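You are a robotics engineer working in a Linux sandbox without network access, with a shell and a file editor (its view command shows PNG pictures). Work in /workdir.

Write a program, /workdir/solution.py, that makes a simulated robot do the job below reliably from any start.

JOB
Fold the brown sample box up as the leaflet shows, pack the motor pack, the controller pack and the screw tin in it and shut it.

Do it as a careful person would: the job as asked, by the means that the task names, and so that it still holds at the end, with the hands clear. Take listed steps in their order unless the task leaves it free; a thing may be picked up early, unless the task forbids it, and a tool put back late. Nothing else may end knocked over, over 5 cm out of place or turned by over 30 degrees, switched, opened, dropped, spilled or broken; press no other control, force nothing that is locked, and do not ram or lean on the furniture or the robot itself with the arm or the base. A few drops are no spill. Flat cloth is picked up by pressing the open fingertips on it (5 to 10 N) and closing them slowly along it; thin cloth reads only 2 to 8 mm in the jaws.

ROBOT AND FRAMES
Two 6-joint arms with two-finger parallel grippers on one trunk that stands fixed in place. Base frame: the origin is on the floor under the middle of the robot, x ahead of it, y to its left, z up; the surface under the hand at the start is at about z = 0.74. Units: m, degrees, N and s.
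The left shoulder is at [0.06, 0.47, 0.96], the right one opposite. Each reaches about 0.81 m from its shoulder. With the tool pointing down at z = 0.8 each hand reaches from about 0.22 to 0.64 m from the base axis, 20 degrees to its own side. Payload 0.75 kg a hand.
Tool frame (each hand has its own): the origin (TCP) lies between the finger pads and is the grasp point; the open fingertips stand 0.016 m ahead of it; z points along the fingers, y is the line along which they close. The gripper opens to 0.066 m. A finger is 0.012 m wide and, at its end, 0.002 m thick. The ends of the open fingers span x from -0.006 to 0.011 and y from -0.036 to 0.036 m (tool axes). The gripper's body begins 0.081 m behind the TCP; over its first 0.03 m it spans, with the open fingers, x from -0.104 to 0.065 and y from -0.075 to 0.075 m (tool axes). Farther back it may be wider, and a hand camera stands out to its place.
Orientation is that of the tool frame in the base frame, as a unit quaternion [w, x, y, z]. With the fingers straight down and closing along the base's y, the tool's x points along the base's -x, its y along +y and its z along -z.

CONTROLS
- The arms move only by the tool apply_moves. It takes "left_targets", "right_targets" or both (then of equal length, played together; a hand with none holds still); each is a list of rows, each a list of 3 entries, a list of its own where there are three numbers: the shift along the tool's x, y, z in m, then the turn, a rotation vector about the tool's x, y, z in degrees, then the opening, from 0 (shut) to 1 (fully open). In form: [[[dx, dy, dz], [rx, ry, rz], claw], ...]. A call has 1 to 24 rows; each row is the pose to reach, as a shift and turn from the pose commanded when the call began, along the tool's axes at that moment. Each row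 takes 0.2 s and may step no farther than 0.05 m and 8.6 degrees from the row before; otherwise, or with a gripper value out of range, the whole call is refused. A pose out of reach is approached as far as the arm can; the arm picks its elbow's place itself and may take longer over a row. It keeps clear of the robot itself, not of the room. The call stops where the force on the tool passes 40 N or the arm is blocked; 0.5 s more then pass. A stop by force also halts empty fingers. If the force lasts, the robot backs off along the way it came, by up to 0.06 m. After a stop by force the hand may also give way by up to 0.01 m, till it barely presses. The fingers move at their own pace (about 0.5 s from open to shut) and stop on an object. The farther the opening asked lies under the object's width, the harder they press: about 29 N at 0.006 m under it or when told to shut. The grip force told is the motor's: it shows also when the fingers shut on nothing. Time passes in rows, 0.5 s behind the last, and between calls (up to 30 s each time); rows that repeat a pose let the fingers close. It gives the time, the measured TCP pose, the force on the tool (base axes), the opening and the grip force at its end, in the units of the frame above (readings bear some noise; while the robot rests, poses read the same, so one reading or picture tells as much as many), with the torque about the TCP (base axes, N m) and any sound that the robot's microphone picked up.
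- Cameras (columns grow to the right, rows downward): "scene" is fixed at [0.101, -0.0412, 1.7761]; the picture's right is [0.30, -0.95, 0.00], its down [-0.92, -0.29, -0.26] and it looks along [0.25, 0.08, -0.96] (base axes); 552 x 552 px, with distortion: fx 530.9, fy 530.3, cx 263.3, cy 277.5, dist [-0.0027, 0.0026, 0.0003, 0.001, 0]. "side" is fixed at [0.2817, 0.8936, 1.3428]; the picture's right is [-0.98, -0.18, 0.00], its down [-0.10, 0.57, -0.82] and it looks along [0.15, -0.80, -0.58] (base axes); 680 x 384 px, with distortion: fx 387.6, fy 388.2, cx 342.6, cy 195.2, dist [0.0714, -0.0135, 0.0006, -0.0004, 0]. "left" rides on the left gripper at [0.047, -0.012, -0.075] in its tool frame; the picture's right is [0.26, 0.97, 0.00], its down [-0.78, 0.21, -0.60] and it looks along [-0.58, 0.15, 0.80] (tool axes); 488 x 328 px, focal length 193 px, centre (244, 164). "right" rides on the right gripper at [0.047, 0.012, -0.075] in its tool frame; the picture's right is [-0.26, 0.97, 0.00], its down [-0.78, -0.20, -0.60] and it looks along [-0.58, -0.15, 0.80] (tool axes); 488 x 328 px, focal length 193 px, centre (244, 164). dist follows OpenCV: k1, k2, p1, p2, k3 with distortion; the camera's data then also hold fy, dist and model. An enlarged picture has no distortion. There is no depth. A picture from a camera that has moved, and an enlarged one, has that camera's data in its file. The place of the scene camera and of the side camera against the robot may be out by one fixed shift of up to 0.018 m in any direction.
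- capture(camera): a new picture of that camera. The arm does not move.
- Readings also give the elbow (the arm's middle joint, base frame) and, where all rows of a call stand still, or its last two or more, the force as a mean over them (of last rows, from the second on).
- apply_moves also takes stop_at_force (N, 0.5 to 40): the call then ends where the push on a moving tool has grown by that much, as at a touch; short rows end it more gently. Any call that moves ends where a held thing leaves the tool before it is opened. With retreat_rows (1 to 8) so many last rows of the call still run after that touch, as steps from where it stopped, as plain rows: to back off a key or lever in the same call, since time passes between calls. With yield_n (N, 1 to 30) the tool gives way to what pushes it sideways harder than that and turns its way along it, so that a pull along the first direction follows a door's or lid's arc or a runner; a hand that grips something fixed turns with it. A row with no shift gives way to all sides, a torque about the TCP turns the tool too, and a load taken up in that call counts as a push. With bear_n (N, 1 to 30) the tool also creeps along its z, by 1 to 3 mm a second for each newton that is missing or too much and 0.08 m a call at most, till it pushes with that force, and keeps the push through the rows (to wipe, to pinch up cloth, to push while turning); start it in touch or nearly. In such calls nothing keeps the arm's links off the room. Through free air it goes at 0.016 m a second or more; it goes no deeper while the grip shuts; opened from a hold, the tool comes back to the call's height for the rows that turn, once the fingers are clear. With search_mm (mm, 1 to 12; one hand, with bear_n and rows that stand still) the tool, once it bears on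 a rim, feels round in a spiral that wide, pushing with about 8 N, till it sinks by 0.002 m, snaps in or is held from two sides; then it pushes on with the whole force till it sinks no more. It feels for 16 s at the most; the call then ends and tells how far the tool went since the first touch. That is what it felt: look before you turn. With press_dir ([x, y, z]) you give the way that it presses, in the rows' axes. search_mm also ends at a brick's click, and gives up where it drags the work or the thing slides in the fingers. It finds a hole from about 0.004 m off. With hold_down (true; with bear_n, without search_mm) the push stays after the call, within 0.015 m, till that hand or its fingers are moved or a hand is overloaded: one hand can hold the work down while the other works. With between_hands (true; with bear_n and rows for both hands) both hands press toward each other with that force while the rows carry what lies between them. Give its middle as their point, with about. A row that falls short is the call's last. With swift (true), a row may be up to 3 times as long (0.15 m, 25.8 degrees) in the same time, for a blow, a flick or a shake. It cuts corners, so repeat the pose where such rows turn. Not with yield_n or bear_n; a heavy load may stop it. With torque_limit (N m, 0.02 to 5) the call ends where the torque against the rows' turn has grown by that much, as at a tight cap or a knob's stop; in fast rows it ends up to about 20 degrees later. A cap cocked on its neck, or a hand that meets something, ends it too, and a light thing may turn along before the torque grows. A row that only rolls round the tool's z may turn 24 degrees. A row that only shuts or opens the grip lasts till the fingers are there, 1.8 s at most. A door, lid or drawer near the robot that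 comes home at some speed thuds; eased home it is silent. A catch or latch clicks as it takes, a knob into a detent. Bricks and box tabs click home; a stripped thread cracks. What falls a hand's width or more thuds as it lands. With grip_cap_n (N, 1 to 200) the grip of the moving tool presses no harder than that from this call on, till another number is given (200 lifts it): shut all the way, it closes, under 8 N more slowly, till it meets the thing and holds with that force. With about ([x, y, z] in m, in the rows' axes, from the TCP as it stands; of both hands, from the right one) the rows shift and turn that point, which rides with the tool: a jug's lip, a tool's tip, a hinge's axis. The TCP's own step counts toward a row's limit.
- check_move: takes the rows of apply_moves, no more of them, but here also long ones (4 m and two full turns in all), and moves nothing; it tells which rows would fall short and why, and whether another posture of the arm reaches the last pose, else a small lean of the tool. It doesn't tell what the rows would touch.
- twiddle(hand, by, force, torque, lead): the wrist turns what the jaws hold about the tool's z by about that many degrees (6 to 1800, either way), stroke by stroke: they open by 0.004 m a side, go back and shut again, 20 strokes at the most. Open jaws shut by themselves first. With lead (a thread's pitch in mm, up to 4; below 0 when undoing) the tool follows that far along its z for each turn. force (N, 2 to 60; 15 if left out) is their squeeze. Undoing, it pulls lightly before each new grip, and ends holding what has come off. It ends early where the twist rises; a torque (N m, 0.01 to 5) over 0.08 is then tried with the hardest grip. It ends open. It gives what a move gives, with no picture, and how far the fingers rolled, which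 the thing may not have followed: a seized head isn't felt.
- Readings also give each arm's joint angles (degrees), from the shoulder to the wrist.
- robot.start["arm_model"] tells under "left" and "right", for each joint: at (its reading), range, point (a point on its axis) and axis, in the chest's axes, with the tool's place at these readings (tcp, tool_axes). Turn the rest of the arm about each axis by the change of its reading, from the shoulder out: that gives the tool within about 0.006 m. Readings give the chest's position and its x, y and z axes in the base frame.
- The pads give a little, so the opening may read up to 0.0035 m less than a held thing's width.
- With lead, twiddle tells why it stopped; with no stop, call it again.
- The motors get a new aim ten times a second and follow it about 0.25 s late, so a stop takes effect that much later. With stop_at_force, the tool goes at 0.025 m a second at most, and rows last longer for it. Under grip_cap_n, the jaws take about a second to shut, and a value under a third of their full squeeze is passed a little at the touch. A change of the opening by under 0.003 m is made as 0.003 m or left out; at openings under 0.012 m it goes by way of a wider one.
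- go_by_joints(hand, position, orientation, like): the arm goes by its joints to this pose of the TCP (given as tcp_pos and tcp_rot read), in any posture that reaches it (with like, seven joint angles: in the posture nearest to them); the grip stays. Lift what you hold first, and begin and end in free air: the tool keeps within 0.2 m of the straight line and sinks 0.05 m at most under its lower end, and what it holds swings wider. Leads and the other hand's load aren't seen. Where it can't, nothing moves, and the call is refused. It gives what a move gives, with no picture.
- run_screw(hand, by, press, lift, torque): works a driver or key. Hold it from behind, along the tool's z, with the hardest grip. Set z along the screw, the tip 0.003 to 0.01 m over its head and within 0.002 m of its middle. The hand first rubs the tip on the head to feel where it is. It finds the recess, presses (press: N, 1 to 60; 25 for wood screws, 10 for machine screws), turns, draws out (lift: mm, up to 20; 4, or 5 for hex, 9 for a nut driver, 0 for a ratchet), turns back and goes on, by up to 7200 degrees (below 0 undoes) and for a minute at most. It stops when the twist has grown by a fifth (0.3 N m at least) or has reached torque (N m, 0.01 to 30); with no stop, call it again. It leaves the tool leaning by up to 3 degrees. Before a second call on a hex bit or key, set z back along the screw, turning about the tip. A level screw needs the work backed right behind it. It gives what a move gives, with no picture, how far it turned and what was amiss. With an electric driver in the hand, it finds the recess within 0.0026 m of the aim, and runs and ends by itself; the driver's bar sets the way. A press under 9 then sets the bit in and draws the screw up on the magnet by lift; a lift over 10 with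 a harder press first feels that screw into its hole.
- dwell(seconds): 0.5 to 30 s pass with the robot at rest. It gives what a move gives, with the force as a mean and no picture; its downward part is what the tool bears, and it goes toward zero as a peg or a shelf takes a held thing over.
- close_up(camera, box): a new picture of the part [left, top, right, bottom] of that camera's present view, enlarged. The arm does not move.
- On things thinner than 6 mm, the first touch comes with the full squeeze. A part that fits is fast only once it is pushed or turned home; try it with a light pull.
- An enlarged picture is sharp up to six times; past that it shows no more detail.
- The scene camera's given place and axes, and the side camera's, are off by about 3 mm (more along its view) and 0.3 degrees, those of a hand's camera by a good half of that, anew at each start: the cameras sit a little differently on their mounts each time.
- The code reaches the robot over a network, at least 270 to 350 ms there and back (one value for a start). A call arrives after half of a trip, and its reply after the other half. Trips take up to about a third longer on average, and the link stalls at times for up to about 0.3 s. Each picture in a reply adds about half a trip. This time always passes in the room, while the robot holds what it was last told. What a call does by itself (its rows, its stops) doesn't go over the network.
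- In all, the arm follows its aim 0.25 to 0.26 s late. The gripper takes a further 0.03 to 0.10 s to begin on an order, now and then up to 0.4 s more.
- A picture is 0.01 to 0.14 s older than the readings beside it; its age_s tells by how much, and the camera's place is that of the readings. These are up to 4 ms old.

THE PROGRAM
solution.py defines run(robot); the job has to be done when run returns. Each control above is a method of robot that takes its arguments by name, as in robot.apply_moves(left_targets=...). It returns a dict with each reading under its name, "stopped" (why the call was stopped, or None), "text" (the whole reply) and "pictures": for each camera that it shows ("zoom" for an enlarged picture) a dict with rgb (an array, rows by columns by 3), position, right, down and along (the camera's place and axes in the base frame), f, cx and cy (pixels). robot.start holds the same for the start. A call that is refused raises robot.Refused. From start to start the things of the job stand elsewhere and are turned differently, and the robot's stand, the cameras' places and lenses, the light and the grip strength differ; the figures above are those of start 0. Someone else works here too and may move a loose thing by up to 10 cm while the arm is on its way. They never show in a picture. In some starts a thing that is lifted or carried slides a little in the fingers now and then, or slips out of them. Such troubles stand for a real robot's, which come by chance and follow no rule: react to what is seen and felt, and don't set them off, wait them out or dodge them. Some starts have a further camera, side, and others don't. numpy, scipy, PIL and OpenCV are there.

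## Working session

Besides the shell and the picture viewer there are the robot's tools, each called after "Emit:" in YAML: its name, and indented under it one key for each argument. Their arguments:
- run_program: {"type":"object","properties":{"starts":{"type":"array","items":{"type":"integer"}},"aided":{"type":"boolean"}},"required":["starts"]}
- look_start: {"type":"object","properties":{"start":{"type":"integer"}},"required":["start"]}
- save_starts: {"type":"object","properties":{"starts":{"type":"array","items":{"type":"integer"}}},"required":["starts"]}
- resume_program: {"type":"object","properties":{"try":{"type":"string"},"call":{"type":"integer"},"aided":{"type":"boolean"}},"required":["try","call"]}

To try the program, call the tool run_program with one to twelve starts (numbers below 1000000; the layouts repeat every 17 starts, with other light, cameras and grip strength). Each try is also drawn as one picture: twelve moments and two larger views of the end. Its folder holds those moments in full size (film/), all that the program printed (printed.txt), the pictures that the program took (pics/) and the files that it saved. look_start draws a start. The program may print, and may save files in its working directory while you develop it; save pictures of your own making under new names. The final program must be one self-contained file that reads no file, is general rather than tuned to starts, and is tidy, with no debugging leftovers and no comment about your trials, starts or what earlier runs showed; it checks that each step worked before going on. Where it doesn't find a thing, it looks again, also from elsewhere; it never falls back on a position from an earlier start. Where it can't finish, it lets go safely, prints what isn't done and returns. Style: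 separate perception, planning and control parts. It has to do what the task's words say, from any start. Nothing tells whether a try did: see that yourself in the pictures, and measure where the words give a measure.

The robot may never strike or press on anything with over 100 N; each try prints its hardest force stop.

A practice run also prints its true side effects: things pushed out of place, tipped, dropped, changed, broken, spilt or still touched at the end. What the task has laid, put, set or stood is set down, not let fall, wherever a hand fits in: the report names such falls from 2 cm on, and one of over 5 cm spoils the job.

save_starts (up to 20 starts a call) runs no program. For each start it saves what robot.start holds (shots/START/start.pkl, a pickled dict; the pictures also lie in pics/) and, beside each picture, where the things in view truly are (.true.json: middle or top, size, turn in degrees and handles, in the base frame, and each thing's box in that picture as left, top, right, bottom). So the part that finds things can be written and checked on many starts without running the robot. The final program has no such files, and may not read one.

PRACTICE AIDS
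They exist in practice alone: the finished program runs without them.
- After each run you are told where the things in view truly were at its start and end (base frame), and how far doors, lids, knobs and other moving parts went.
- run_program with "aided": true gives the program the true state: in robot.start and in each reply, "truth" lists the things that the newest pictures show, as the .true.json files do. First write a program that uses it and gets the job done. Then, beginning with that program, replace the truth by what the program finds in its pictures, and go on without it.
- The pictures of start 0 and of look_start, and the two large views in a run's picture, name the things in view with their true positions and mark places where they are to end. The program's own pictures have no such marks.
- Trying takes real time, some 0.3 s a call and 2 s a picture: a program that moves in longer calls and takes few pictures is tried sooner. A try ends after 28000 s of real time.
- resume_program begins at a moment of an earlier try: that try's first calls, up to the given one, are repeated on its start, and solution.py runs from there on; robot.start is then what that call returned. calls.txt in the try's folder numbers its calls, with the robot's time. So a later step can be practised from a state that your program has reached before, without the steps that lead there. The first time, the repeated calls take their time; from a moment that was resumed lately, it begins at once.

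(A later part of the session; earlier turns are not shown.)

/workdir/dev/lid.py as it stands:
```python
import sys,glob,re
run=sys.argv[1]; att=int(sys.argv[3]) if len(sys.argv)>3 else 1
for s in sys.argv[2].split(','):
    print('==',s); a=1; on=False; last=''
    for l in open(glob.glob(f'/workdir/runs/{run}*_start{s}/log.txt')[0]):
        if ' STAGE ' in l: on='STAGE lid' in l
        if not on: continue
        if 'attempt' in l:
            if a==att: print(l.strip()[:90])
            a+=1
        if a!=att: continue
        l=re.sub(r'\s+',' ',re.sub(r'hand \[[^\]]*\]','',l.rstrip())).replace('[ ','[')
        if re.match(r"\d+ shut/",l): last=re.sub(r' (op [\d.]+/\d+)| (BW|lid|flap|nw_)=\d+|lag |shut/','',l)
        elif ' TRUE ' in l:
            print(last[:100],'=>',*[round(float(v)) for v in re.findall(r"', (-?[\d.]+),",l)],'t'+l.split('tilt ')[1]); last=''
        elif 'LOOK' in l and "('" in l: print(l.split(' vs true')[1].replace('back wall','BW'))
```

Emit:
run_program:
  starts: [0,1,3,4,6,7,9,12,13,14,15,16]
  aided: true

```text
start 0: the program ran to its end; ended at 1075 s after 491 calls; force stops 1, the hardest at 40 N; side effects: none; picture: runs/064_start0/film.png
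truly, at the start (base frame, m): brown sample box middle [0.382, 0.159, 0.741], turned 25.0 degrees; motor pack middle [0.466, -0.169, 0.751], turned -46.0 degrees; brown sample box inside top [0.381, 0.16, 0.743], turned 25.0 degrees; controller pack middle [0.306, -0.26, 0.75], turned -6.0 degrees; screw tin middle [0.634, -0.077, 0.75], turned 50.0 degrees; brown sample box left front ear middle [0.32, 0.017, 0.741], turned to -0.0 degrees (shut 90.0, open 0.0); brown sample box left side middle [0.276, 0.11, 0.741], turned to 0.0 degrees (shut 90.0, open 0.0); brown sample box front wall middle [0.424, 0.067, 0.741], turned to -0.0 degrees (shut 90.0, open 0.0); brown sample box wall top middle [0.436, 0.041, 0.741], turned to -0.0 degrees (shut 90.0, open 0.0); brown sample box inner wall middle [0.448, 0.016, 0.741], turned to -0.0 degrees (shut 90.0, open 0.0); brown sample box left back ear middle [0.234, 0.201, 0.741], turned to 0.0 degrees (shut 90.0, open 0.0); brown sample box back wall middle [0.339, 0.25, 0.741], turned to -0.0 degrees (shut 90.0, open 0.0); brown sample box right front ear middle [0.53, 0.114, 0.741], turned to -0.0 degrees (shut 90.0, open 0.0); brown sample box right side middle [0.487, 0.207, 0.741], turned to 0.0 degrees (shut 90.0, open 0.0); brown sample box right back ear middle [0.445, 0.299, 0.741], turned to 0.0 degrees (shut 90.0, open 0.0); brown sample box left lid wing middle [0.202, 0.296, 0.741], turned to 0.0 degrees (shut 90.0, open 0.0)
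truly, at the end (base frame, m): brown sample box middle [0.379, -0.058, 0.741], turned 0.0 degrees; motor pack middle [0.341, -0.034, 0.754], turned 0.0 degrees; brown sample box inside top [0.379, -0.056, 0.743], turned 0.0 degrees; controller pack middle [0.422, -0.049, 0.753], turned -90.0 degrees; screw tin middle [0.349, -0.093, 0.753], turned 49.0 degrees
truly, parts that move: brown sample box left front ear turns from 90 (shut) to 0 (open) degrees: -0 at the start, -1.6 to 141.7 on the way, 89.6 at the end; brown sample box left side turns from 90 (shut) to 0 (open) degrees: 0 at the start, 0 to 135.2 on the way, 89.8 at the end; brown sample box front wall turns from 90 (shut) to 0 (open) degrees: -0 at the start, -0.1 to 90.5 on the way, 89.4 at the end; brown sample box wall top turns from 90 (shut) to 0 (open) degrees: -0 at the start, -0.1 to 97.2 on the way, 92.7 at the end; brown sample box inner wall turns from 90 (shut) to 0 (open) degrees: -0 at the start, -0 to 108.6 on the way, 86.4 at the end; brown sample box left back ear turns from 90 (shut) to 0 (open) degrees: 0 at the start, -1.6 to 172 on the way, 89.4 at the end; brown sample box back wall turns from 90 (shut) to 0 (open) degrees: -0 at the start, -0.3 to 90.6 on the way, 87.5 at the end; brown sample box right front ear turns from 90 (shut) to 0 (open) degrees: -0 at the start, -3 to 146.7 on the way, 89.6 at the end
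far side, attempt 1: a move was stopped in row 4 (left hand): the force on the tool passed its limit at 40 N (the readings are from after the stop); t
lid, attempt 1: dev abort flap
The box is folded, packed and shut.
END 11 FW=89 WT=93 IW=86 BW=88 lid=93 flap=86 FS=91 FFE=90 FBE=90 fw_=96 NS=90 NFE=90 NBE=89 nw_=96 clock 1074 real 2280 cpu 24

start 1: the program ran to its end; ended at 969 s after 455 calls; force stops 0; side effects: none; picture: runs/064_start1/film.png
truly, at the start (base frame, m): brown sample box middle [0.325, 0.171, 0.741], turned 3.0 degrees; motor pack middle [0.288, -0.169, 0.751], turned 172.0 degrees; brown sample box inside top [0.325, 0.173, 0.743], turned 3.0 degrees; controller pack middle [0.613, -0.116, 0.75], turned 64.0 degrees; screw tin middle [0.54, 0.054, 0.75], turned -127.0 degrees; brown sample box inner wall middle [0.334, 0.015, 0.741], turned to -0.0 degrees (shut 90.0, open 0.0); brown sample box wall top middle [0.332, 0.042, 0.741], turned to -0.0 degrees (shut 90.0, open 0.0); brown sample box front wall middle [0.331, 0.07, 0.741], turned to -0.0 degrees (shut 90.0, open 0.0); brown sample box back wall middle [0.32, 0.272, 0.741], turned to -0.0 degrees (shut 90.0, open 0.0); brown sample box left front ear middle [0.215, 0.062, 0.741], turned to -0.0 degrees (shut 90.0, open 0.0); brown sample box right front ear middle [0.447, 0.075, 0.741], turned to -0.0 degrees (shut 90.0, open 0.0); brown sample box right back ear middle [0.436, 0.278, 0.741], turned to 0.0 degrees (shut 90.0, open 0.0); brown sample box right side middle [0.441, 0.177, 0.741], turned to 0.0 degrees (shut 90.0, open 0.0); brown sample box lid middle [0.314, 0.368, 0.741], turned to 0.0 degrees (shut 90.0, open 0.0); brown sample box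 left back ear middle [0.204, 0.265, 0.741], turned to 0.0 degrees (shut 90.0, open 0.0); brown sample box left side middle [0.209, 0.165, 0.741], turned to 0.0 degrees (shut 90.0, open 0.0)
truly, at the end (base frame, m): brown sample box middle [0.386, -0.059, 0.741], turned -2.0 degrees; motor pack middle [0.352, -0.036, 0.754], turned 178.0 degrees; brown sample box inside top [0.386, -0.057, 0.743], turned -2.0 degrees; controller pack middle [0.426, -0.047, 0.753], turned 88.0 degrees; screw tin middle [0.353, -0.09, 0.753], turned -158.0 degrees
truly, parts that move: brown sample box inner wall turns from 90 (shut) to 0 (open) degrees: -0 at the start, -0 to 109.2 on the way, 86.7 at the end; brown sample box wall top turns from 90 (shut) to 0 (open) degrees: -0 at the start, -0 to 97.6 on the way, 92.5 at the end; brown sample box front wall turns from 90 (shut) to 0 (open) degrees: -0 at the start, -0.1 to 90.5 on the way, 89.4 at the end; brown sample box back wall turns from 90 (shut) to 0 (open) degrees: -0 at the start, -0.2 to 90.6 on the way, 87.6 at the end; brown sample box left front ear turns from 90 (shut) to 0 (open) degrees: -0 at the start, -2.4 to 146 on the way, 89.6 at the end; brown sample box right front ear turns from 90 (shut) to 0 (open) degrees: -0 at the start, -14.2 to 141.8 on the way, 89.6 at the end; brown sample box right back ear turns from 90 (shut) to 0 (open) degrees: 0 at the start, -14.2 to 172 on the way, 89.5 at the end; brown sample box right side turns from 90 (shut) to 0 (open) degrees: 0 at the start, 0 to 141.6 on the way, 91.4 at the end
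The box is folded, packed and shut.
END 11 FW=89 WT=92 IW=87 BW=88 lid=94 flap=86 FS=91 FFE=90 FBE=90 fw_=95 NS=90 NFE=90 NBE=89 nw_=95 clock 968 real 2096 cpu 24

start 3: the program ran to its end; ended at 1019 s after 484 calls; force stops 0; side effects: none; picture: runs/064_start3/film.png
truly, at the start (base frame, m): brown sample box middle [0.449, 0.189, 0.741], turned 6.0 degrees; motor pack middle [0.276, -0.166, 0.751], turned -103.0 degrees; brown sample box inside top [0.449, 0.191, 0.743], turned 6.0 degrees; controller pack middle [0.523, -0.097, 0.75], turned 30.0 degrees; screw tin middle [0.368, -0.153, 0.75], turned -34.0 degrees; brown sample box left side middle [0.333, 0.177, 0.741], turned to 0.0 degrees (shut 90.0, open 0.0); brown sample box left front ear middle [0.344, 0.075, 0.741], turned to -0.0 degrees (shut 90.0, open 0.0); brown sample box front wall middle [0.459, 0.089, 0.741], turned to -0.0 degrees (shut 90.0, open 0.0); brown sample box left back ear middle [0.323, 0.277, 0.741], turned to 0.0 degrees (shut 90.0, open 0.0); brown sample box wall top middle [0.462, 0.061, 0.741], turned to -0.0 degrees (shut 90.0, open 0.0); brown sample box inner wall middle [0.465, 0.034, 0.741], turned to -0.0 degrees (shut 90.0, open 0.0); brown sample box back wall middle [0.438, 0.29, 0.741], turned to -0.0 degrees (shut 90.0, open 0.0); brown sample box left lid wing middle [0.323, 0.378, 0.741], turned to 0.0 degrees (shut 90.0, open 0.0); brown sample box right side middle [0.564, 0.202, 0.741], turned to 0.0 degrees (shut 90.0, open 0.0); brown sample box right front ear middle [0.575, 0.1, 0.741], turned to -0.0 degrees (shut 90.0, open 0.0); brown sample box lid middle [0.428, 0.386, 0.741], turned to 0.0 degrees (shut 90.0,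 open 0.0)
truly, at the end (base frame, m): brown sample box middle [0.369, -0.19, 0.742], turned 6.0 degrees; motor pack middle [0.331, -0.164, 0.754], turned -85.0 degrees; brown sample box inside top [0.369, -0.189, 0.743], turned 6.0 degrees; controller pack middle [0.402, -0.165, 0.753], turned 97.0 degrees; screw tin middle [0.336, -0.221, 0.753], turned -30.0 degrees; brown sample box left front ear middle [0.314, -0.269, 0.766], turned to 89.6 degrees (shut 90.0, open 0.0); brown sample box wall top middle [0.376, -0.264, 0.79], turned to 94.9 degrees (shut 90.0, open 0.0); brown sample box front wall middle [0.377, -0.267, 0.766], turned to 89.4 degrees (shut 90.0, open 0.0); brown sample box inner wall middle [0.376, -0.26, 0.766], turned to 84.3 degrees (shut 90.0, open 0.0); brown sample box lid flap middle [0.362, -0.12, 0.938], turned to -12.7 degrees (shut 90.0, open 0.0); brown sample box left side middle [0.278, -0.199, 0.766], turned to 89.8 degrees (shut 90.0, open 0.0); brown sample box right front ear middle [0.438, -0.257, 0.766], turned to 89.6 degrees (shut 90.0, open 0.0); brown sample box left lid wing middle [0.277, -0.128, 0.847], turned to 93.1 degrees (shut 90.0, open 0.0); brown sample box lid middle [0.36, -0.101, 0.849], turned to 54.3 degrees (shut 90.0, open 0.0)
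truly, parts that move: brown sample box left side turns from 90 (shut) to 0 (open) degrees: 0 at the start, 0 to 136.6 on the way, 89.8 at the end; brown sample box left front ear turns from 90 (shut) to 0 (open) degrees: -0 at the start, -4.6 to 144.5 on the way, 89.6 at the end; brown sample box front wall turns from 90 (shut) to 0 (open) degrees: -0 at the start, -0 to 90.5 on the way, 89.4 at the end; brown sample box left back ear turns from 90 (shut) to 0 (open) degrees: 0 at the start, -4.6 to 172 on the way, 89.1 at the end; brown sample box wall top turns from 90 (shut) to 0 (open) degrees: -0 at the start, -0 to 97.2 on the way, 94.9 at the end; brown sample box inner wall turns from 90 (shut) to 0 (open) degrees: -0 at the start, -0 to 108.7 on the way, 84.3 at the end; brown sample box back wall turns from 90 (shut) to 0 (open) degrees: -0 at the start, -3.1 to 90.6 on the way, 82.5 at the end; brown sample box left lid wing turns from 90 (shut) to 0 (open) degrees: 0 at the start, 0 to 172 on the way, 93.1 at the end
lid, attempt 1: the lid does not stay down
lid, attempt 2: the lid does not stay down
lid, attempt 3: the box is not to be seen as it should be
lid, attempt 4: the box is not to be seen as it should be
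Stopped: 4 attempts have failed. Not done: lid.
END 10 FW=89 WT=95 IW=84 BW=82 lid=54 flap=-13 FS=90 FFE=90 FBE=89 fw_=93 NS=90 NFE=90 NBE=89 nw_=93 clock 1013 real 2272 cpu 30

start 4: the program ran to its end; ended at 1067 s after 485 calls; force stops 1, the hardest at 48 N; side effects: sample box flap is still touched; sample box left side is still touched; picture: runs/064_start4/film.png
truly, at the start (base frame, m): brown sample box middle [0.37, 0.271, 0.741], turned 29.0 degrees; motor pack middle [0.489, -0.022, 0.751], turned -13.0 degrees; brown sample box inside top [0.369, 0.273, 0.743], turned 29.0 degrees; controller pack middle [0.274, -0.028, 0.75], turned -138.0 degrees; screw tin middle [0.519, 0.089, 0.75], turned -34.0 degrees; brown sample box left front ear middle [0.318, 0.125, 0.741], turned to -0.0 degrees (shut 90.0, open 0.0); brown sample box inner wall middle [0.445, 0.134, 0.741], turned to -0.0 degrees (shut 90.0, open 0.0); brown sample box right side middle [0.472, 0.327, 0.741], turned to 0.0 degrees (shut 90.0, open 0.0); brown sample box back wall middle [0.321, 0.36, 0.741], turned to -0.0 degrees (shut 90.0, open 0.0); brown sample box right back ear middle [0.423, 0.415, 0.741], turned to 0.0 degrees (shut 90.0, open 0.0); brown sample box wall top middle [0.432, 0.158, 0.741], turned to -0.0 degrees (shut 90.0, open 0.0); brown sample box front wall middle [0.419, 0.182, 0.741], turned to -0.0 degrees (shut 90.0, open 0.0); brown sample box right front ear middle [0.521, 0.237, 0.741], turned to -0.0 degrees (shut 90.0, open 0.0); brown sample box left side middle [0.268, 0.215, 0.741], turned to 0.0 degrees (shut 90.0, open 0.0); brown sample box lid middle [0.275, 0.444, 0.741], turned to -0.0 degrees (shut 90.0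, open 0.0); brown sample box left back ear middle [0.22, 0.304, 0.741], turned to 0.0 degrees (shut 90.0, open 0.0)
truly, at the end (base frame, m): brown sample box middle [0.269, -0.504, 0.765], turned 0.0 degrees; motor pack middle [0.207, -0.53, 0.727], turned 96.0 degrees; brown sample box inside top [0.269, -0.505, 0.768], turned 0.0 degrees; controller pack middle [0.306, -0.525, 0.739], turned -84.0 degrees; screw tin middle [0.257, -0.53, 0.723], turned -163.0 degrees; brown sample box lid flap middle [0.26, -0.548, 1.037], turned to 0.9 degrees (shut 90.0, open 0.0); brown sample box lid middle [0.263, -0.511, 0.953], turned to 23.7 degrees (shut 90.0, open 0.0); brown sample box right lid wing middle [0.348, -0.529, 0.951], turned to 95.8 degrees (shut 90.0, open 0.0); brown sample box left lid wing middle [0.177, -0.528, 0.946], turned to 93.9 degrees (shut 90.0, open 0.0); brown sample box back wall middle [0.266, -0.482, 0.863], turned to 17.2 degrees (shut 90.0, open 0.0); brown sample box left back ear middle [0.203, -0.505, 0.841], turned to 88.6 degrees (shut 90.0, open 0.0); brown sample box right back ear middle [0.33, -0.506, 0.845], turned to 89.9 degrees (shut 90.0, open 0.0); brown sample box right side middle [0.36, -0.529, 0.776], turned to 91.5 degrees (shut 90.0, open 0.0); brown sample box left side middle [0.177, -0.527, 0.77], turned to 89.9 degrees (shut 90.0, open 0.0); brown sample box inner wall middle [0.271, -0.549, 0.706], turned to 87.0 degrees (shut 90.0, open 0.0); brown sample box wall top middle [0.271, -0.573, 0.71], turned to 93.1 degrees (shut 90.0, open 0.0)
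truly, parts that move: brown sample box left front ear turns from 90 (shut) to 0 (open) degrees: -0 at the start, -14 to 147.9 on the way, 89.6 at the end; brown sample box inner wall turns from 90 (shut) to 0 (open) degrees: -0 at the start, -0 to 109.1 on the way, 87 at the end; brown sample box right side turns from 90 (shut) to 0 (open) degrees: 0 at the start, 0 to 135.3 on the way, 91.5 at the end; brown sample box back wall turns from 90 (shut) to 0 (open) degrees: -0 at the start, -0.6 to 90.6 on the way, 17.2 at the end; brown sample box right back ear turns from 90 (shut) to 0 (open) degrees: 0 at the start, -1.8 to 172 on the way, 89.9 at the end; brown sample box wall top turns from 90 (shut) to 0 (open) degrees: -0 at the start, -0 to 97.6 on the way, 93.1 at the end; brown sample box front wall turns from 90 (shut) to 0 (open) degrees: -0 at the start, -0.1 to 90.5 on the way, 89.4 at the end; brown sample box right front ear turns from 90 (shut) to 0 (open) degrees: -0 at the start, -1.9 to 148.1 on the way, 89.6 at the end
lid, attempt 1: a move was stopped in row 10 (right hand): the force on the tool passed its limit at 48 N (the readings are from after the stop); the 
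lid, attempt 2: the box is not to be seen as it should be
lid, attempt 3: the box is not to be seen as it should be
lid, attempt 4: the box is not to be seen as it should be
Stopped: 4 attempts have failed. Not done: lid.
END 10 FW=89 WT=93 IW=87 BW=17 lid=24 FS=92 FFE=90 FBE=90 fw_=96 NS=90 NFE=90 NBE=89 nw_=94 clock 1058 real 2328 cpu 25

start 6: the program ran to its end; ended at 958 s after 453 calls; force stops 0; side effects: none; picture: runs/064_start6/film.png
truly, at the start (base frame, m): brown sample box middle [0.338, 0.165, 0.741], turned -9.0 degrees; motor pack middle [0.486, -0.167, 0.751], turned -137.0 degrees; brown sample box inside top [0.338, 0.167, 0.743], turned -9.0 degrees; controller pack middle [0.268, -0.088, 0.75], turned -41.0 degrees; screw tin middle [0.357, -0.111, 0.75], turned -11.0 degrees; brown sample box back wall middle [0.354, 0.265, 0.741], turned to -0.0 degrees (shut 90.0, open 0.0); brown sample box right side middle [0.453, 0.147, 0.741], turned to 0.0 degrees (shut 90.0, open 0.0); brown sample box inner wall middle [0.314, 0.011, 0.741], turned to 0.0 degrees (shut 90.0, open 0.0); brown sample box right back ear middle [0.468, 0.247, 0.741], turned to 0.0 degrees (shut 90.0, open 0.0); brown sample box wall top middle [0.318, 0.038, 0.741], turned to -0.0 degrees (shut 90.0, open 0.0); brown sample box front wall middle [0.323, 0.065, 0.741], turned to -0.0 degrees (shut 90.0, open 0.0); brown sample box left side middle [0.223, 0.183, 0.741], turned to 0.0 degrees (shut 90.0, open 0.0); brown sample box right front ear middle [0.437, 0.046, 0.741], turned to -0.0 degrees (shut 90.0, open 0.0); brown sample box left back ear middle [0.239, 0.283, 0.741], turned to 0.0 degrees (shut 90.0, open 0.0); brown sample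 box lid middle [0.368, 0.36, 0.741], turned to 0.0 degrees (shut 90.0, open 0.0); brown sample box right lid wing middle [0.473, 0.347, 0.741], turned to 0.0 degrees (shut 90.0, open 0.0)
truly, at the end (base frame, m): brown sample box middle [0.38, -0.064, 0.741], turned -2.0 degrees; motor pack middle [0.341, -0.04, 0.754], turned 178.0 degrees; brown sample box inside top [0.38, -0.062, 0.743], turned -2.0 degrees; controller pack middle [0.417, -0.053, 0.753], turned -92.0 degrees; screw tin middle [0.348, -0.094, 0.753], turned -12.0 degrees; brown sample box wall top middle [0.378, -0.137, 0.79], turned to 92.5 degrees (shut 90.0, open 0.0)
truly, parts that move: brown sample box back wall turns from 90 (shut) to 0 (open) degrees: -0 at the start, -2.6 to 90.6 on the way, 87.5 at the end; brown sample box right side turns from 90 (shut) to 0 (open) degrees: 0 at the start, 0 to 139 on the way, 91.4 at the end; brown sample box inner wall turns from 90 (shut) to 0 (open) degrees: 0 at the start, 0 to 108.4 on the way, 86.7 at the end; brown sample box right back ear turns from 90 (shut) to 0 (open) degrees: 0 at the start, -8.9 to 172 on the way, 91.8 at the end; brown sample box wall top turns from 90 (shut) to 0 (open) degrees: -0 at the start, -0.1 to 97.3 on the way, 92.5 at the end; brown sample box front wall turns from 90 (shut) to 0 (open) degrees: -0 at the start, -0 to 90.5 on the way, 89.4 at the end; brown sample box left side turns from 90 (shut) to 0 (open) degrees: 0 at the start, 0 to 138 on the way, 89.6 at the end; brown sample box right front ear turns from 90 (shut) to 0 (open) degrees: -0 at the start, -9 to 145.7 on the way, 89.6 at the end
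The box is folded, packed and shut.
END 11 FW=89 WT=92 IW=87 BW=88 lid=92 flap=88 FS=91 FFE=90 FBE=92 fw_=95 NS=90 NFE=90 NBE=91 nw_=96 clock 957 real 2051 cpu 20

start 7: the program ran to its end; ended at 789 s after 345 calls; force stops 0; side effects: none; picture: runs/064_start7/film.png
truly, at the start (base frame, m): brown sample box middle [0.392, 0.152, 0.741], turned -21.0 degrees; motor pack middle [0.365, -0.085, 0.751], turned -7.0 degrees; brown sample box inside top [0.393, 0.153, 0.743], turned -21.0 degrees; controller pack middle [0.314, -0.202, 0.75], turned -84.0 degrees; screw tin middle [0.468, -0.184, 0.75], turned 43.0 degrees; brown sample box left side middle [0.284, 0.193, 0.741], turned to 0.0 degrees (shut 90.0, open 0.0); brown sample box left front ear middle [0.247, 0.098, 0.741], turned to -0.0 degrees (shut 90.0, open 0.0); brown sample box front wall middle [0.356, 0.057, 0.741], turned to -0.0 degrees (shut 90.0, open 0.0); brown sample box wall top middle [0.346, 0.031, 0.741], turned to -0.0 degrees (shut 90.0, open 0.0); brown sample box inner wall middle [0.336, 0.006, 0.741], turned to -0.0 degrees (shut 90.0, open 0.0); brown sample box left back ear middle [0.32, 0.287, 0.741], turned to 0.0 degrees (shut 90.0, open 0.0); brown sample box back wall middle [0.428, 0.246, 0.741], turned to -0.0 degrees (shut 90.0, open 0.0); brown sample box right side middle [0.501, 0.11, 0.741], turned to 0.0 degrees (shut 90.0, open 0.0); brown sample box right front ear middle [0.464, 0.015, 0.741], turned to -0.0 degrees (shut 90.0, open 0.0); brown sample box right back ear middle [0.536, 0.205, 0.741], turned to 0.0 degrees (shut 90.0, open 0.0); brown sample box left lid wing middle [0.365, 0.377, 0.741], turned to 0.0 degrees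 (shut 90.0, open 0.0)
truly, at the end (base frame, m): brown sample box middle [0.415, -0.058, 0.742], turned 5.0 degrees; motor pack middle [0.607, -0.32, 0.751], turned -7.0 degrees; brown sample box inside top [0.415, -0.056, 0.743], turned 5.0 degrees; controller pack middle [0.289, -0.314, 0.75], turned -84.0 degrees; screw tin middle [0.514, -0.302, 0.75], turned 43.0 degrees; brown sample box inner wall middle [0.427, -0.196, 0.78], turned to 25.0 degrees (shut 90.0, open 0.0)
truly, parts that move: brown sample box left side turns from 90 (shut) to 0 (open) degrees: 0 at the start, 0 to 138.9 on the way, 75.8 at the end; brown sample box left front ear turns from 90 (shut) to 0 (open) degrees: -0 at the start, -8.7 to 144.8 on the way, 76.1 at the end; brown sample box front wall turns from 90 (shut) to 0 (open) degrees: -0 at the start, -0 to 90.5 on the way, 14.2 at the end; brown sample box wall top turns from 90 (shut) to 0 (open) degrees: -0 at the start, -0 to 97.5 on the way, 27.4 at the end; brown sample box inner wall turns from 90 (shut) to 0 (open) degrees: -0 at the start, -0 to 55.4 on the way, 25 at the end; brown sample box left back ear turns from 90 (shut) to 0 (open) degrees: 0 at the start, -8.7 to 150.3 on the way, 67.6 at the end; brown sample box back wall turns from 90 (shut) to 0 (open) degrees: -0 at the start, -0.5 to 0.1 on the way, -0 at the end; brown sample box right side turns from 90 (shut) to 0 (open) degrees: 0 at the start, 0 to 140.2 on the way, 66.5 at the end
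front wall, attempt 1: dev abort roll
front wall, attempt 2: the fingers have not closed on the double wall
front wall, attempt 3: the fingers have not closed on the double wall
front wall, attempt 4: the fingers have not closed on the double wall
Stopped: 4 attempts have failed. Not done: front wall, ears tucked, near wing, far wing, flap, packing, lid.
END 4 FW=14 WT=27 IW=25 FS=66 FFE=76 FBE=73 NS=76 NFE=76 NBE=68 clock 788 real 1708 cpu 17

start 9: the program ran to its end; ended at 1015 s after 459 calls; force stops 0; side effects: none; picture: runs/064_start9/film.png
truly, at the start (base frame, m): brown sample box middle [0.343, 0.16, 0.741], turned 4.0 degrees; motor pack middle [0.355, -0.247, 0.751], turned -122.0 degrees; brown sample box inside top [0.343, 0.162, 0.743], turned 4.0 degrees; controller pack middle [0.528, -0.241, 0.75], turned -77.0 degrees; screw tin middle [0.385, -0.089, 0.75], turned -9.0 degrees; brown sample box left front ear middle [0.235, 0.049, 0.741], turned to -0.0 degrees (shut 90.0, open 0.0); brown sample box left side middle [0.227, 0.151, 0.741], turned to 0.0 degrees (shut 90.0, open 0.0); brown sample box front wall middle [0.35, 0.059, 0.741], turned to -0.0 degrees (shut 90.0, open 0.0); brown sample box wall top middle [0.352, 0.031, 0.741], turned to -0.0 degrees (shut 90.0, open 0.0); brown sample box inner wall middle [0.354, 0.004, 0.741], turned to -0.0 degrees (shut 90.0, open 0.0); brown sample box left back ear middle [0.22, 0.252, 0.741], turned to 0.0 degrees (shut 90.0, open 0.0); brown sample box back wall middle [0.335, 0.261, 0.741], turned to -0.0 degrees (shut 90.0, open 0.0); brown sample box right front ear middle [0.466, 0.066, 0.741], turned to -0.0 degrees (shut 90.0, open 0.0); brown sample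 box right side middle [0.459, 0.168, 0.741], turned to 0.0 degrees (shut 90.0, open 0.0); brown sample box right back ear middle [0.451, 0.269, 0.741], turned to 0.0 degrees (shut 90.0, open 0.0); brown sample box left lid wing middle [0.222, 0.352, 0.741], turned to 0.0 degrees (shut 90.0, open 0.0)
truly, at the end (base frame, m): brown sample box middle [0.377, -0.07, 0.741], turned -1.0 degrees; motor pack middle [0.336, -0.046, 0.754], turned -91.0 degrees; brown sample box inside top [0.377, -0.068, 0.743], turned -1.0 degrees; controller pack middle [0.416, -0.058, 0.753], turned -90.0 degrees; screw tin middle [0.346, -0.1, 0.753], turned -10.0 degrees; brown sample box wall top middle [0.376, -0.143, 0.791], turned to 89.5 degrees (shut 90.0, open 0.0)
truly, parts that move: brown sample box left front ear turns from 90 (shut) to 0 (open) degrees: -0 at the start, -20.2 to 145.6 on the way, 89.6 at the end; brown sample box left side turns from 90 (shut) to 0 (open) degrees: 0 at the start, 0 to 144.1 on the way, 89.5 at the end; brown sample box front wall turns from 90 (shut) to 0 (open) degrees: -0 at the start, -0.1 to 90.5 on the way, 89.4 at the end; brown sample box wall top turns from 90 (shut) to 0 (open) degrees: -0 at the start, -0.1 to 97.7 on the way, 89.5 at the end; brown sample box inner wall turns from 90 (shut) to 0 (open) degrees: -0 at the start, -0 to 109.8 on the way, 89.7 at the end; brown sample box left back ear turns from 90 (shut) to 0 (open) degrees: 0 at the start, -20.2 to 172 on the way, 89.4 at the end; brown sample box back wall turns from 90 (shut) to 0 (open) degrees: -0 at the start, -0.6 to 90.6 on the way, 87.5 at the end; brown sample box right front ear turns from 90 (shut) to 0 (open) degrees: -0 at the start, -1.3 to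 143.4 on the way, 89.6 at the end
The box is folded, packed and shut.
END 11 FW=89 WT=90 IW=90 BW=88 lid=93 flap=86 FS=91 FFE=90 FBE=90 fw_=95 NS=90 NFE=90 NBE=89 nw_=96 clock 1015 real 2182 cpu 20

start 12: the program ran to its end; ended at 1219 s after 533 calls; force stops 0; side effects: none; picture: runs/064_start12/film.png
truly, at the start (base frame, m): brown sample box middle [0.333, 0.198, 0.741], turned -20.0 degrees; motor pack middle [0.552, 0.064, 0.751], turned -83.0 degrees; brown sample box inside top [0.333, 0.199, 0.743], turned -20.0 degrees; controller pack middle [0.503, -0.061, 0.75], turned 15.0 degrees; screw tin middle [0.42, -0.074, 0.75], turned -99.0 degrees; brown sample box inner wall middle [0.28, 0.05, 0.741], turned to -0.0 degrees (shut 90.0, open 0.0); brown sample box right front ear middle [0.408, 0.062, 0.741], turned to -0.0 degrees (shut 90.0, open 0.0); brown sample box wall top middle [0.289, 0.076, 0.741], turned to -0.0 degrees (shut 90.0, open 0.0); brown sample box front wall middle [0.299, 0.102, 0.741], turned to -0.0 degrees (shut 90.0, open 0.0); brown sample box back wall middle [0.367, 0.293, 0.741], turned to -0.0 degrees (shut 90.0, open 0.0); brown sample box right side middle [0.442, 0.159, 0.741], turned to 0.0 degrees (shut 90.0, open 0.0); brown sample box left side middle [0.223, 0.236, 0.741], turned to 0.0 degrees (shut 90.0, open 0.0); brown sample box right back ear middle [0.476, 0.254, 0.741], turned to 0.0 degrees (shut 90.0, open 0.0); brown sample box left back ear middle [0.257, 0.331, 0.741], turned to 0.0 degrees (shut 90.0, open 0.0); brown sample box lid middle [0.399, 0.383, 0.741], turned to 0.0 degrees (shut 90.0, open 0.0); brown sample box left front ear middle [0.189, 0.14, 0.741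], turned to -0.0 degrees (shut 90.0, open 0.0)
truly, at the end (base frame, m): brown sample box middle [0.343, -0.098, 0.741], turned -4.0 degrees; motor pack middle [0.349, -0.087, 0.754], turned -123.0 degrees; brown sample box inside top [0.343, -0.096, 0.743], turned -4.0 degrees; controller pack middle [0.403, -0.087, 0.762], turned -94.0 degrees; screw tin middle [0.311, -0.126, 0.753], turned -104.0 degrees; brown sample box wall top middle [0.337, -0.171, 0.79], turned to 93.2 degrees (shut 90.0, open 0.0); brown sample box left front ear middle [0.275, -0.167, 0.766], turned to 89.6 degrees (shut 90.0, open 0.0); brown sample box front wall middle [0.337, -0.174, 0.766], turned to 89.4 degrees (shut 90.0, open 0.0); brown sample box inner wall middle [0.338, -0.167, 0.766], turned to 86.0 degrees (shut 90.0, open 0.0); brown sample box right front ear middle [0.4, -0.176, 0.766], turned to 89.6 degrees (shut 90.0, open 0.0)
truly, parts that move: brown sample box inner wall turns from 90 (shut) to 0 (open) degrees: -0 at the start, -0 to 109 on the way, 86 at the end; brown sample box right front ear turns from 90 (shut) to 0 (open) degrees: -0 at the start, -10.6 to 143.1 on the way, 89.6 at the end; brown sample box wall top turns from 90 (shut) to 0 (open) degrees: -0 at the start, -0.1 to 97.7 on the way, 93.2 at the end; brown sample box front wall turns from 90 (shut) to 0 (open) degrees: -0 at the start, -0 to 90.5 on the way, 89.4 at the end; brown sample box back wall turns from 90 (shut) to 0 (open) degrees: -0 at the start, -6.1 to 0.4 on the way, 0 at the end; brown sample box right side turns from 90 (shut) to 0 (open) degrees: 0 at the start, 0 to 139.9 on the way, 89.6 at the end; brown sample box left side turns from 90 (shut) to 0 (open) degrees: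 0 at the start, 0 to 139.8 on the way, 89.6 at the end; brown sample box right back ear turns from 90 (shut) to 0 (open) degrees: 0 at the start, -10.6 to 148.1 on the way, 83.7 at the end
packing, attempt 1: the controller pack cannot be found
packing, attempt 2: the controller pack cannot be found
packing, attempt 3: the controller pack cannot be found
packing, attempt 4: the controller pack cannot be found
Stopped: 4 attempts have failed. Not done: packing, lid.
END 9 FW=89 WT=93 IW=86 flap=57 FS=90 FFE=90 FBE=84 fw_=95 NS=90 NFE=90 NBE=92 nw_=96 clock 1219 real 2355 cpu 68

start 13: the program ran to its end; ended at 965 s after 454 calls; force stops 0; side effects: none; picture: runs/064_start13/film.png
truly, at the start (base frame, m): brown sample box middle [0.352, 0.188, 0.741], turned 18.0 degrees; motor pack middle [0.505, -0.209, 0.751], turned 108.0 degrees; brown sample box inside top [0.351, 0.19, 0.743], turned 18.0 degrees; controller pack middle [0.497, -0.108, 0.75], turned -16.0 degrees; screw tin middle [0.532, -0.011, 0.75], turned 3.0 degrees; brown sample box left side middle [0.241, 0.153, 0.741], turned to 0.0 degrees (shut 90.0, open 0.0); brown sample box back wall middle [0.321, 0.285, 0.741], turned to -0.0 degrees (shut 90.0, open 0.0); brown sample box front wall middle [0.383, 0.092, 0.741], turned to -0.0 degrees (shut 90.0, open 0.0); brown sample box left back ear middle [0.21, 0.249, 0.741], turned to 0.0 degrees (shut 90.0, open 0.0); brown sample box left front ear middle [0.272, 0.055, 0.741], turned to -0.0 degrees (shut 90.0, open 0.0); brown sample box wall top middle [0.391, 0.065, 0.741], turned to -0.0 degrees (shut 90.0, open 0.0); brown sample box right side middle [0.462, 0.224, 0.741], turned to 0.0 degrees (shut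 90.0, open 0.0); brown sample box inner wall middle [0.399, 0.039, 0.741], turned to -0.0 degrees (shut 90.0, open 0.0); brown sample box right back ear middle [0.431, 0.32, 0.741], turned to 0.0 degrees (shut 90.0, open 0.0); brown sample box right front ear middle [0.493, 0.126, 0.741], turned to -0.0 degrees (shut 90.0, open 0.0); brown sample box lid middle [0.291, 0.376, 0.741], turned to 0.0 degrees (shut 90.0, open 0.0)
truly, at the end (base frame, m): brown sample box middle [0.38, -0.066, 0.741], turned 0.0 degrees; motor pack middle [0.345, -0.04, 0.754], turned 89.0 degrees; brown sample box inside top [0.38, -0.065, 0.743], turned 0.0 degrees; controller pack middle [0.42, -0.057, 0.753], turned -90.0 degrees; screw tin middle [0.348, -0.095, 0.753], turned 34.0 degrees
truly, parts that move: brown sample box left side turns from 90 (shut) to 0 (open) degrees: 0 at the start, 0 to 139.6 on the way, 89.3 at the end; brown sample box back wall turns from 90 (shut) to 0 (open) degrees: -0 at the start, -0.5 to 90.6 on the way, 87.5 at the end; brown sample box front wall turns from 90 (shut) to 0 (open) degrees: -0 at the start, -0 to 90.5 on the way, 89.4 at the end; brown sample box left back ear turns from 90 (shut) to 0 (open) degrees: 0 at the start, -10.1 to 172 on the way, 89.6 at the end; brown sample box left front ear turns from 90 (shut) to 0 (open) degrees: -0 at the start, -10.2 to 144.5 on the way, 89.6 at the end; brown sample box wall top turns from 90 (shut) to 0 (open) degrees: -0 at the start, -0 to 96.6 on the way, 89.5 at the end; brown sample box right side turns from 90 (shut) to 0 (open) degrees: 0 at the start, 0 to 136.4 on the way, 91.5 at the end; brown sample box inner wall turns from 90 (shut) to 0 (open) degrees: -0 at the start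, -0 to 109 on the way, 89.6 at the end
The box is folded, packed and shut.
END 11 FW=89 WT=90 IW=90 BW=88 lid=92 flap=87 FS=92 FFE=90 FBE=90 fw_=96 NS=89 NFE=90 NBE=90 nw_=94 clock 965 real 2092 cpu 21

start 14: the program ran to its end; ended at 1031 s after 472 calls; force stops 0; side effects: none; picture: runs/064_start14/film.png
truly, at the start (base frame, m): brown sample box middle [0.365, 0.207, 0.741], turned -7.0 degrees; motor pack middle [0.312, -0.144, 0.751], turned -65.0 degrees; brown sample box inside top [0.365, 0.209, 0.743], turned -7.0 degrees; controller pack middle [0.229, -0.003, 0.75], turned 15.0 degrees; screw tin middle [0.4, -0.082, 0.75], turned -4.0 degrees; brown sample box inner wall middle [0.345, 0.052, 0.741], turned to -0.0 degrees (shut 90.0, open 0.0); brown sample box wall top middle [0.349, 0.079, 0.741], turned to -0.0 degrees (shut 90.0, open 0.0); brown sample box front wall middle [0.352, 0.107, 0.741], turned to -0.0 degrees (shut 90.0, open 0.0); brown sample box lid middle [0.39, 0.403, 0.741], turned to 0.0 degrees (shut 90.0, open 0.0); brown sample box back wall middle [0.378, 0.308, 0.741], turned to -0.0 degrees (shut 90.0, open 0.0); brown sample box right lid wing middle [0.495, 0.393, 0.741], turned to 0.0 degrees (shut 90.0, open 0.0); brown sample box right back ear middle [0.493, 0.293, 0.741], turned to 0.0 degrees (shut 90.0, open 0.0); brown sample box right front ear middle [0.467, 0.091, 0.741], turned to -0.0 degrees (shut 90.0, open 0.0); leaflet middle [0.622, 0.197, 0.873], turned -102.0 degrees; brown sample box lid flap middle [0.402, 0.494, 0.741], turned to 0.0 degrees (shut 90.0, open 0.0); brown sample box left front ear middle [0.237, 0.12, 0.741], turned to -0.0 degrees (shut 90.0,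 open 0.0)
truly, at the end (base frame, m): brown sample box middle [0.363, -0.022, 0.741], turned 6.0 degrees; motor pack middle [0.325, -0.002, 0.754], turned -85.0 degrees; brown sample box inside top [0.363, -0.02, 0.743], turned 6.0 degrees; controller pack middle [0.401, -0.011, 0.753], turned -84.0 degrees; screw tin middle [0.335, -0.058, 0.753], turned 0.0 degrees
truly, parts that move: brown sample box inner wall turns from 90 (shut) to 0 (open) degrees: -0 at the start, -0 to 132.9 on the way, 101.7 at the end; brown sample box wall top turns from 90 (shut) to 0 (open) degrees: -0 at the start, -0 to 79.6 on the way, 77.2 at the end; brown sample box front wall turns from 90 (shut) to 0 (open) degrees: -0 at the start, -0.1 to 90.6 on the way, 89.6 at the end; brown sample box lid turns from 90 (shut) to 0 (open) degrees: 0 at the start, 0 to 93.5 on the way, 93.4 at the end; brown sample box back wall turns from 90 (shut) to 0 (open) degrees: -0 at the start, -0.9 to 90.6 on the way, 87.5 at the end; brown sample box right lid wing turns from 90 (shut) to 0 (open) degrees: 0 at the start, 0 to 172 on the way, 96.2 at the end; brown sample box right back ear turns from 90 (shut) to 0 (open) degrees: 0 at the start, -1.5 to 172 on the way, 89.5 at the end; brown sample box right front ear turns from 90 (shut) to 0 (open) degrees: -0 at the start, -1.5 to 142.5 on the way, 89.6 at the end
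The box is folded, packed and shut.
END 11 FW=90 WT=77 IW=102 BW=88 lid=93 flap=86 FS=91 FFE=90 FBE=90 fw_=96 NS=90 NFE=90 NBE=89 nw_=96 clock 1031 real 2185 cpu 21

start 15: the program ran to its end; ended at 942 s after 445 calls; force stops 0; side effects: none; picture: runs/064_start15/film.png
truly, at the start (base frame, m): brown sample box middle [0.349, 0.119, 0.741], turned -23.0 degrees; motor pack middle [0.581, -0.173, 0.751], turned -161.0 degrees; brown sample box inside top [0.35, 0.121, 0.743], turned -23.0 degrees; controller pack middle [0.461, -0.292, 0.75], turned 41.0 degrees; screw tin middle [0.278, -0.151, 0.75], turned 115.0 degrees; brown sample box right front ear middle [0.416, -0.021, 0.741], turned to -0.0 degrees (shut 90.0, open 0.0); brown sample box front wall middle [0.309, 0.026, 0.741], turned to -0.0 degrees (shut 90.0, open 0.0); brown sample box inner wall middle [0.288, -0.025, 0.741], turned to -0.0 degrees (shut 90.0, open 0.0); brown sample box wall top middle [0.298, 0.0, 0.741], turned to -0.0 degrees (shut 90.0, open 0.0); brown sample box left front ear middle [0.202, 0.071, 0.741], turned to -0.0 degrees (shut 90.0, open 0.0); brown sample box left side middle [0.243, 0.165, 0.741], turned to 0.0 degrees (shut 90.0, open 0.0); brown sample box right side middle [0.456, 0.073, 0.741], turned to 0.0 degrees (shut 90.0, open 0.0); brown sample box back wall middle [0.389, 0.212, 0.741], turned to -0.0 degrees (shut 90.0, open 0.0); brown sample box left back ear middle [0.283, 0.257, 0.741], turned to 0.0 degrees (shut 90.0, open 0.0); brown sample box right back ear middle [0.496, 0.166, 0.741], turned to 0.0 degrees (shut 90.0, open 0.0); brown sample box lid middle [0.427, 0.3, 0.741], turned to 0.0 degrees (shut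 90.0, open 0.0)
truly, at the end (base frame, m): brown sample box middle [0.376, -0.068, 0.741], turned -2.0 degrees; motor pack middle [0.339, -0.039, 0.754], turned -92.0 degrees; brown sample box inside top [0.376, -0.066, 0.743], turned -2.0 degrees; controller pack middle [0.414, -0.056, 0.753], turned 89.0 degrees; screw tin middle [0.347, -0.097, 0.753], turned 115.0 degrees
truly, parts that move: brown sample box right front ear turns from 90 (shut) to 0 (open) degrees: -0 at the start, -4.3 to 140.7 on the way, 89.6 at the end; brown sample box front wall turns from 90 (shut) to 0 (open) degrees: -0 at the start, -0 to 90.6 on the way, 89.5 at the end; brown sample box inner wall turns from 90 (shut) to 0 (open) degrees: -0 at the start, -0 to 129.1 on the way, 98.3 at the end; brown sample box wall top turns from 90 (shut) to 0 (open) degrees: -0 at the start, -0 to 83.1 on the way, 80.7 at the end; brown sample box left front ear turns from 90 (shut) to 0 (open) degrees: -0 at the start, -11.8 to 144.3 on the way, 89.6 at the end; brown sample box left side turns from 90 (shut) to 0 (open) degrees: 0 at the start, 0 to 140.4 on the way, 89.5 at the end; brown sample box right side turns from 90 (shut) to 0 (open) degrees: 0 at the start, 0 to 136.1 on the way, 91.4 at the end; brown sample box back wall turns from 90 (shut) to 0 (open) degrees: -0 at the start, -1.2 to 90.6 on the way, 87.5 at the end
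The box is folded, packed and shut.
END 11 FW=90 WT=81 IW=98 BW=88 lid=94 flap=86 FS=91 FFE=90 FBE=90 fw_=96 NS=90 NFE=90 NBE=90 nw_=94 clock 942 real 2030 cpu 20

start 16: the program ran to its end; ended at 3389 s after 1384 calls; force stops 0; side effects: none; picture: runs/064_start16/film.png
truly, at the start (base frame, m): brown sample box middle [0.294, 0.227, 0.741], turned 1.0 degrees; motor pack middle [0.399, -0.054, 0.751], turned -66.0 degrees; brown sample box inside top [0.294, 0.229, 0.743], turned 1.0 degrees; controller pack middle [0.314, -0.182, 0.75], turned 31.0 degrees; screw tin middle [0.489, -0.088, 0.75], turned 66.0 degrees; brown sample box right side middle [0.41, 0.229, 0.741], turned to 0.0 degrees (shut 90.0, open 0.0); brown sample box back wall middle [0.292, 0.328, 0.741], turned to -0.0 degrees (shut 90.0, open 0.0); brown sample box right back ear middle [0.408, 0.33, 0.741], turned to 0.0 degrees (shut 90.0, open 0.0); brown sample box front wall middle [0.296, 0.126, 0.741], turned to -0.0 degrees (shut 90.0, open 0.0); brown sample box inner wall middle [0.296, 0.071, 0.741], turned to -0.0 degrees (shut 90.0, open 0.0); brown sample box right front ear middle [0.412, 0.126, 0.741], turned to -0.0 degrees (shut 90.0, open 0.0); brown sample box left side middle [0.178, 0.225, 0.741], turned to 0.0 degrees (shut 90.0, open 0.0); brown sample box wall top middle [0.296, 0.098, 0.741], turned to -0.0 degrees (shut 90.0, open 0.0); brown sample box left back ear middle [0.176, 0.326, 0.741], turned to 0.0 degrees (shut 90.0, open 0.0); brown sample box lid middle [0.291, 0.424, 0.741], turned to 0.0 degrees (shut 90.0, open 0.0); brown sample box right lid wing middle [0.397, 0.429, 0.741], turned to 0.0 degrees (shut 90.0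, open 0.0)
truly, at the end (base frame, m): brown sample box middle [0.358, -0.001, 0.741], turned 2.0 degrees; motor pack middle [0.32, 0.022, 0.754], turned -88.0 degrees; brown sample box inside top [0.358, 0.001, 0.743], turned 2.0 degrees; controller pack middle [0.398, 0.01, 0.753], turned 92.0 degrees; screw tin middle [0.502, -0.144, 0.761], turned 90.0 degrees; brown sample box lid flap middle [0.35, 0.284, 0.753], turned to 35.6 degrees (shut 90.0, open 0.0)
truly, parts that move: brown sample box right side turns from 90 (shut) to 0 (open) degrees: 0 at the start, 0 to 139.5 on the way, 91.3 at the end; brown sample box back wall turns from 90 (shut) to 0 (open) degrees: -0 at the start, -1.1 to 0.4 on the way, 0 at the end; brown sample box right back ear turns from 90 (shut) to 0 (open) degrees: 0 at the start, -9.9 to 172 on the way, 93.2 at the end; brown sample box front wall turns from 90 (shut) to 0 (open) degrees: -0 at the start, -0 to 90.5 on the way, 89.5 at the end; brown sample box inner wall turns from 90 (shut) to 0 (open) degrees: -0 at the start, -0 to 108.9 on the way, 97.8 at the end; brown sample box right front ear turns from 90 (shut) to 0 (open) degrees: -0 at the start, -10 to 143.6 on the way, 89.6 at the end; brown sample box left side turns from 90 (shut) to 0 (open) degrees: 0 at the start, 0 to 135.4 on the way, 89.7 at the end; brown sample box wall top turns from 90 (shut) to 0 (open) degrees: -0 at the start, -0 to 97 on the way, 81.2 at the end
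near wing, attempt 1: the near wing does not stay upright
packing, attempt 1: not all the things are in the box
packing, attempt 2: not all the things are in the box
packing, attempt 3: not all the things are in the box
packing, attempt 4: not all the things are in the box
Stopped: 4 attempts have failed. Not done: packing, lid.
END 9 FW=90 WT=81 IW=98 flap=36 FS=91 FFE=90 FBE=93 fw_=97 NS=90 NFE=90 NBE=92 nw_=96 clock 3388 real 5054 cpu 203
```

```bash
cd /workdir && python3 dev/lid.py 064 4,3 1 | cut -c1-130; python3 dev/lid.py 064 1,15 1 | cut -c1-130 | grep -E "==|meet|bend|enter|home"; grep -A7 "lid, attempt 1" runs/064_start4/log.txt | cut -c1-150;  grep -B3 "lid, attempt 1" runs/064_start4/log.txt | cut -c1-200
```

```text
== 4
 => 17 12 34 t0
 [5.9 4.8] -0.2 tilt 0 190/196 [('BW', 24, 17.3), ('lid', 5, 11.8)]
458 up l [0 6 1] F [-4 4 2] => 61 24 34 94 t0
460 wall l [1 1 1] F [-2 4 3] | r [4 2 0] F [0 -2 1] => 91 26 34 94 t0
462 wings l [3 3 4] F [-2 6 2] | r [4 2 0] F [-1 -4 1] => 91 59 34 94 t0
464 slack l [0 2 2] F [3 -4 1] | r [4 2 0] F [-1 -2 0] => 91 60 34 94 t0
466 over r [1 0 -1] F [0 -1 -2] => 91 59 34 94 t0
 [5.9 4.9] 0.8 tilt 0 113/121 [('BW', 92, 90.6), ('lid', 57, 58.8)]
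469 meet l [-1 0 3] F [1 -1 -1] | r [0 0 0] F [-2 -3 2] => 89 73 37 94 t0
470 bend l [-2 -2 5] F [2 -1 -2] | r [-1 13 10] F [-3 -2 2] => 91 70 34 94 t0
471 enter l [-3 -2 1] F [-2 4 2] | r [-4 8 5] F [-3 0 12] => 89 90 0 94 t0
472 lid, attempt 1: a move was stopped in row 10 (right hand): the force on the tool passe
== 3
 => 22 9 37 t0
 [1.9 -5.1] -0.6 tilt 0 204/210 [('BW', 14, 22.0), ('lid', 20, 9.1)]
415 up l [2 0 1] F [-2 4 2] FBE=88 => 70 16 37 95 t0
417 wall l [4 1 1] F [-2 8 2] | r [3 0 0] F [-1 -5 1] FBE=91 => 91 30 37 95 t0
419 wings l [4 1 2] F [-3 7 3] | r [3 1 0] F [-2 -4 1] => 91 64 37 95 t0
421 slack l [4 1 2] F [4 -1 1] | r [3 1 0] F [-1 -2 2] => 90 62 37 95 t0
423 over r [-1 0 -1] F [-1 -1 -2] => 90 61 37 95 t0
 [1.7 -4.1] -0.3 tilt 0 85/91 [('BW', 92, 90.5), ('lid', 60, 61.2)]
426 meet l [3 -1 2] F [3 -2 -2] | r [2 -2 -1] F [-3 -4 3] => 90 72 45 95 t0
427 bend l [4 1 3] F [0 3 -2] | r [4 3 8] F [-2 -4 1] NBE=90 => 90 73 39 95 t0
428 enter l [-3 -6 3] F [-3 4 0] | r [-4 6 4] F [-1 0 10] => 89 90 4 95 t0
429 home l [-1 -1 1] F [-2 4 -1] | r [0 14 23] F [-8 -5 35] flap=-52 => 87 95 -52 95 t0
430 leave l [2 0 3] F [3 -5 -2] => 87 94 -52 94 t0
431 leave r [0 -1 0] F [-1 0 -4] flap=-16 FBE=89 => 86 79 -16 93 t0
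 [-0.1 0.7] -0.3 tilt 0 172/262 [('BW', 98, 86.0), ('lid', 67, 78.5)]
434 lid, attempt 1: the lid does not stay down
== 1
444 meet l [1 -1 1] F [3 -1 -1] | r [-1 -1 -1] F [-3 -5 3] => 88 69 68 95 t0
445 bend l [1 -1 2] F [2 4 1] | r [1 4 7] F [-3 -8 1] => 87 65 128 95 t0
446 enter l [0 -5 1] F [-2 3 2] | r [-3 1 -4] F [1 0 2] NBE=90 => 87 84 112 95 t0
448 home l [0 -2 -2] F [-2 3 0] | r [-4 2 -3] F [1 1 3] FBE=90 => 88 94 86 95 t0
== 15
433 meet l [1 0 2] F [3 -1 -1] | r [0 0 -1] F [-3 -4 3] => 88 68 70 94 t0
434 bend l [1 1 3] F [2 2 0] | r [1 5 7] F [-2 -6 2] => 86 64 124 94 t0
435 enter l [0 -3 2] F [-1 3 2] | r [-1 0 -4] F [2 -1 1] FBE=90 NBE=90 => 87 84 104 94 t0
437 home l [-2 0 -2] F [-2 3 0] | r [-2 1 -2] F [0 0 3] => 88 93 86 94 t0
472 lid, attempt 1: a move was stopped in row 10 (right hand): the force on the tool passed its limit at 48 N (the readings are from after the stop); 
473 clear_hands/withdraw r lag [-1 -1 -4] F [ 2  3 -5] op 65.7/0 BW=90 lid=75 flap=-2
474 clear_hands/withdraw l lag [-1  1 -3] F [ 0  0 -3] op 65.9/0 
475 travel/travel r lag [4 1 5] F [5 0 1] op 65.9/0 BW=17 lid=24 flap=1
476 travel/travel l lag [ 0  0 -1] F [-1 -2 -2] op 65.9/0 
479 LOOK [ 0.381 -0.029 -1.202] vs true [111.9 474.9] -1.2 tilt 73 0/152 hand [] [('back wall', 92, 17.2), ('lid', 57, 23.7)]
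479 lid, attempt 2: the box is not to be seen as it should be
482 LOOK [ 0.381 -0.029 -1.202] vs true [111.9 474.9] -1.2 tilt 73 0/152 hand [] [('back wall', 92, 17.2), ('lid', 57, 23.7)]
471 shut/enter l lag [-3 -2  1] F [-2  4  2] op 58.7/0 | r lag [-4  8  5] F [-3  0 12] op 33.4/0 lid=90 flap=0
471 TRUE [('back wall', 89.1, 0), ('lid', 89.8, 0), ('flap', 0.0, 0), ('near wing', 93.9, 0)] tilt 0
472 shut/home l lag [-1  4 -2] F [0 1 0] op 55.9/0 | r lag [ 0 16 29] F [0 1 3] op 59.5/0 BW=89 flap=-13 FBE=90 NBE=90 STOP stopped in row 10 (right hand): the force on the tool passed its limit at 48
472 lid, attempt 1: a move was stopped in row 10 (right hand): the force on the tool passed its limit at 48 N (the readings are from after the stop); the commanded pose is now the measured one
```

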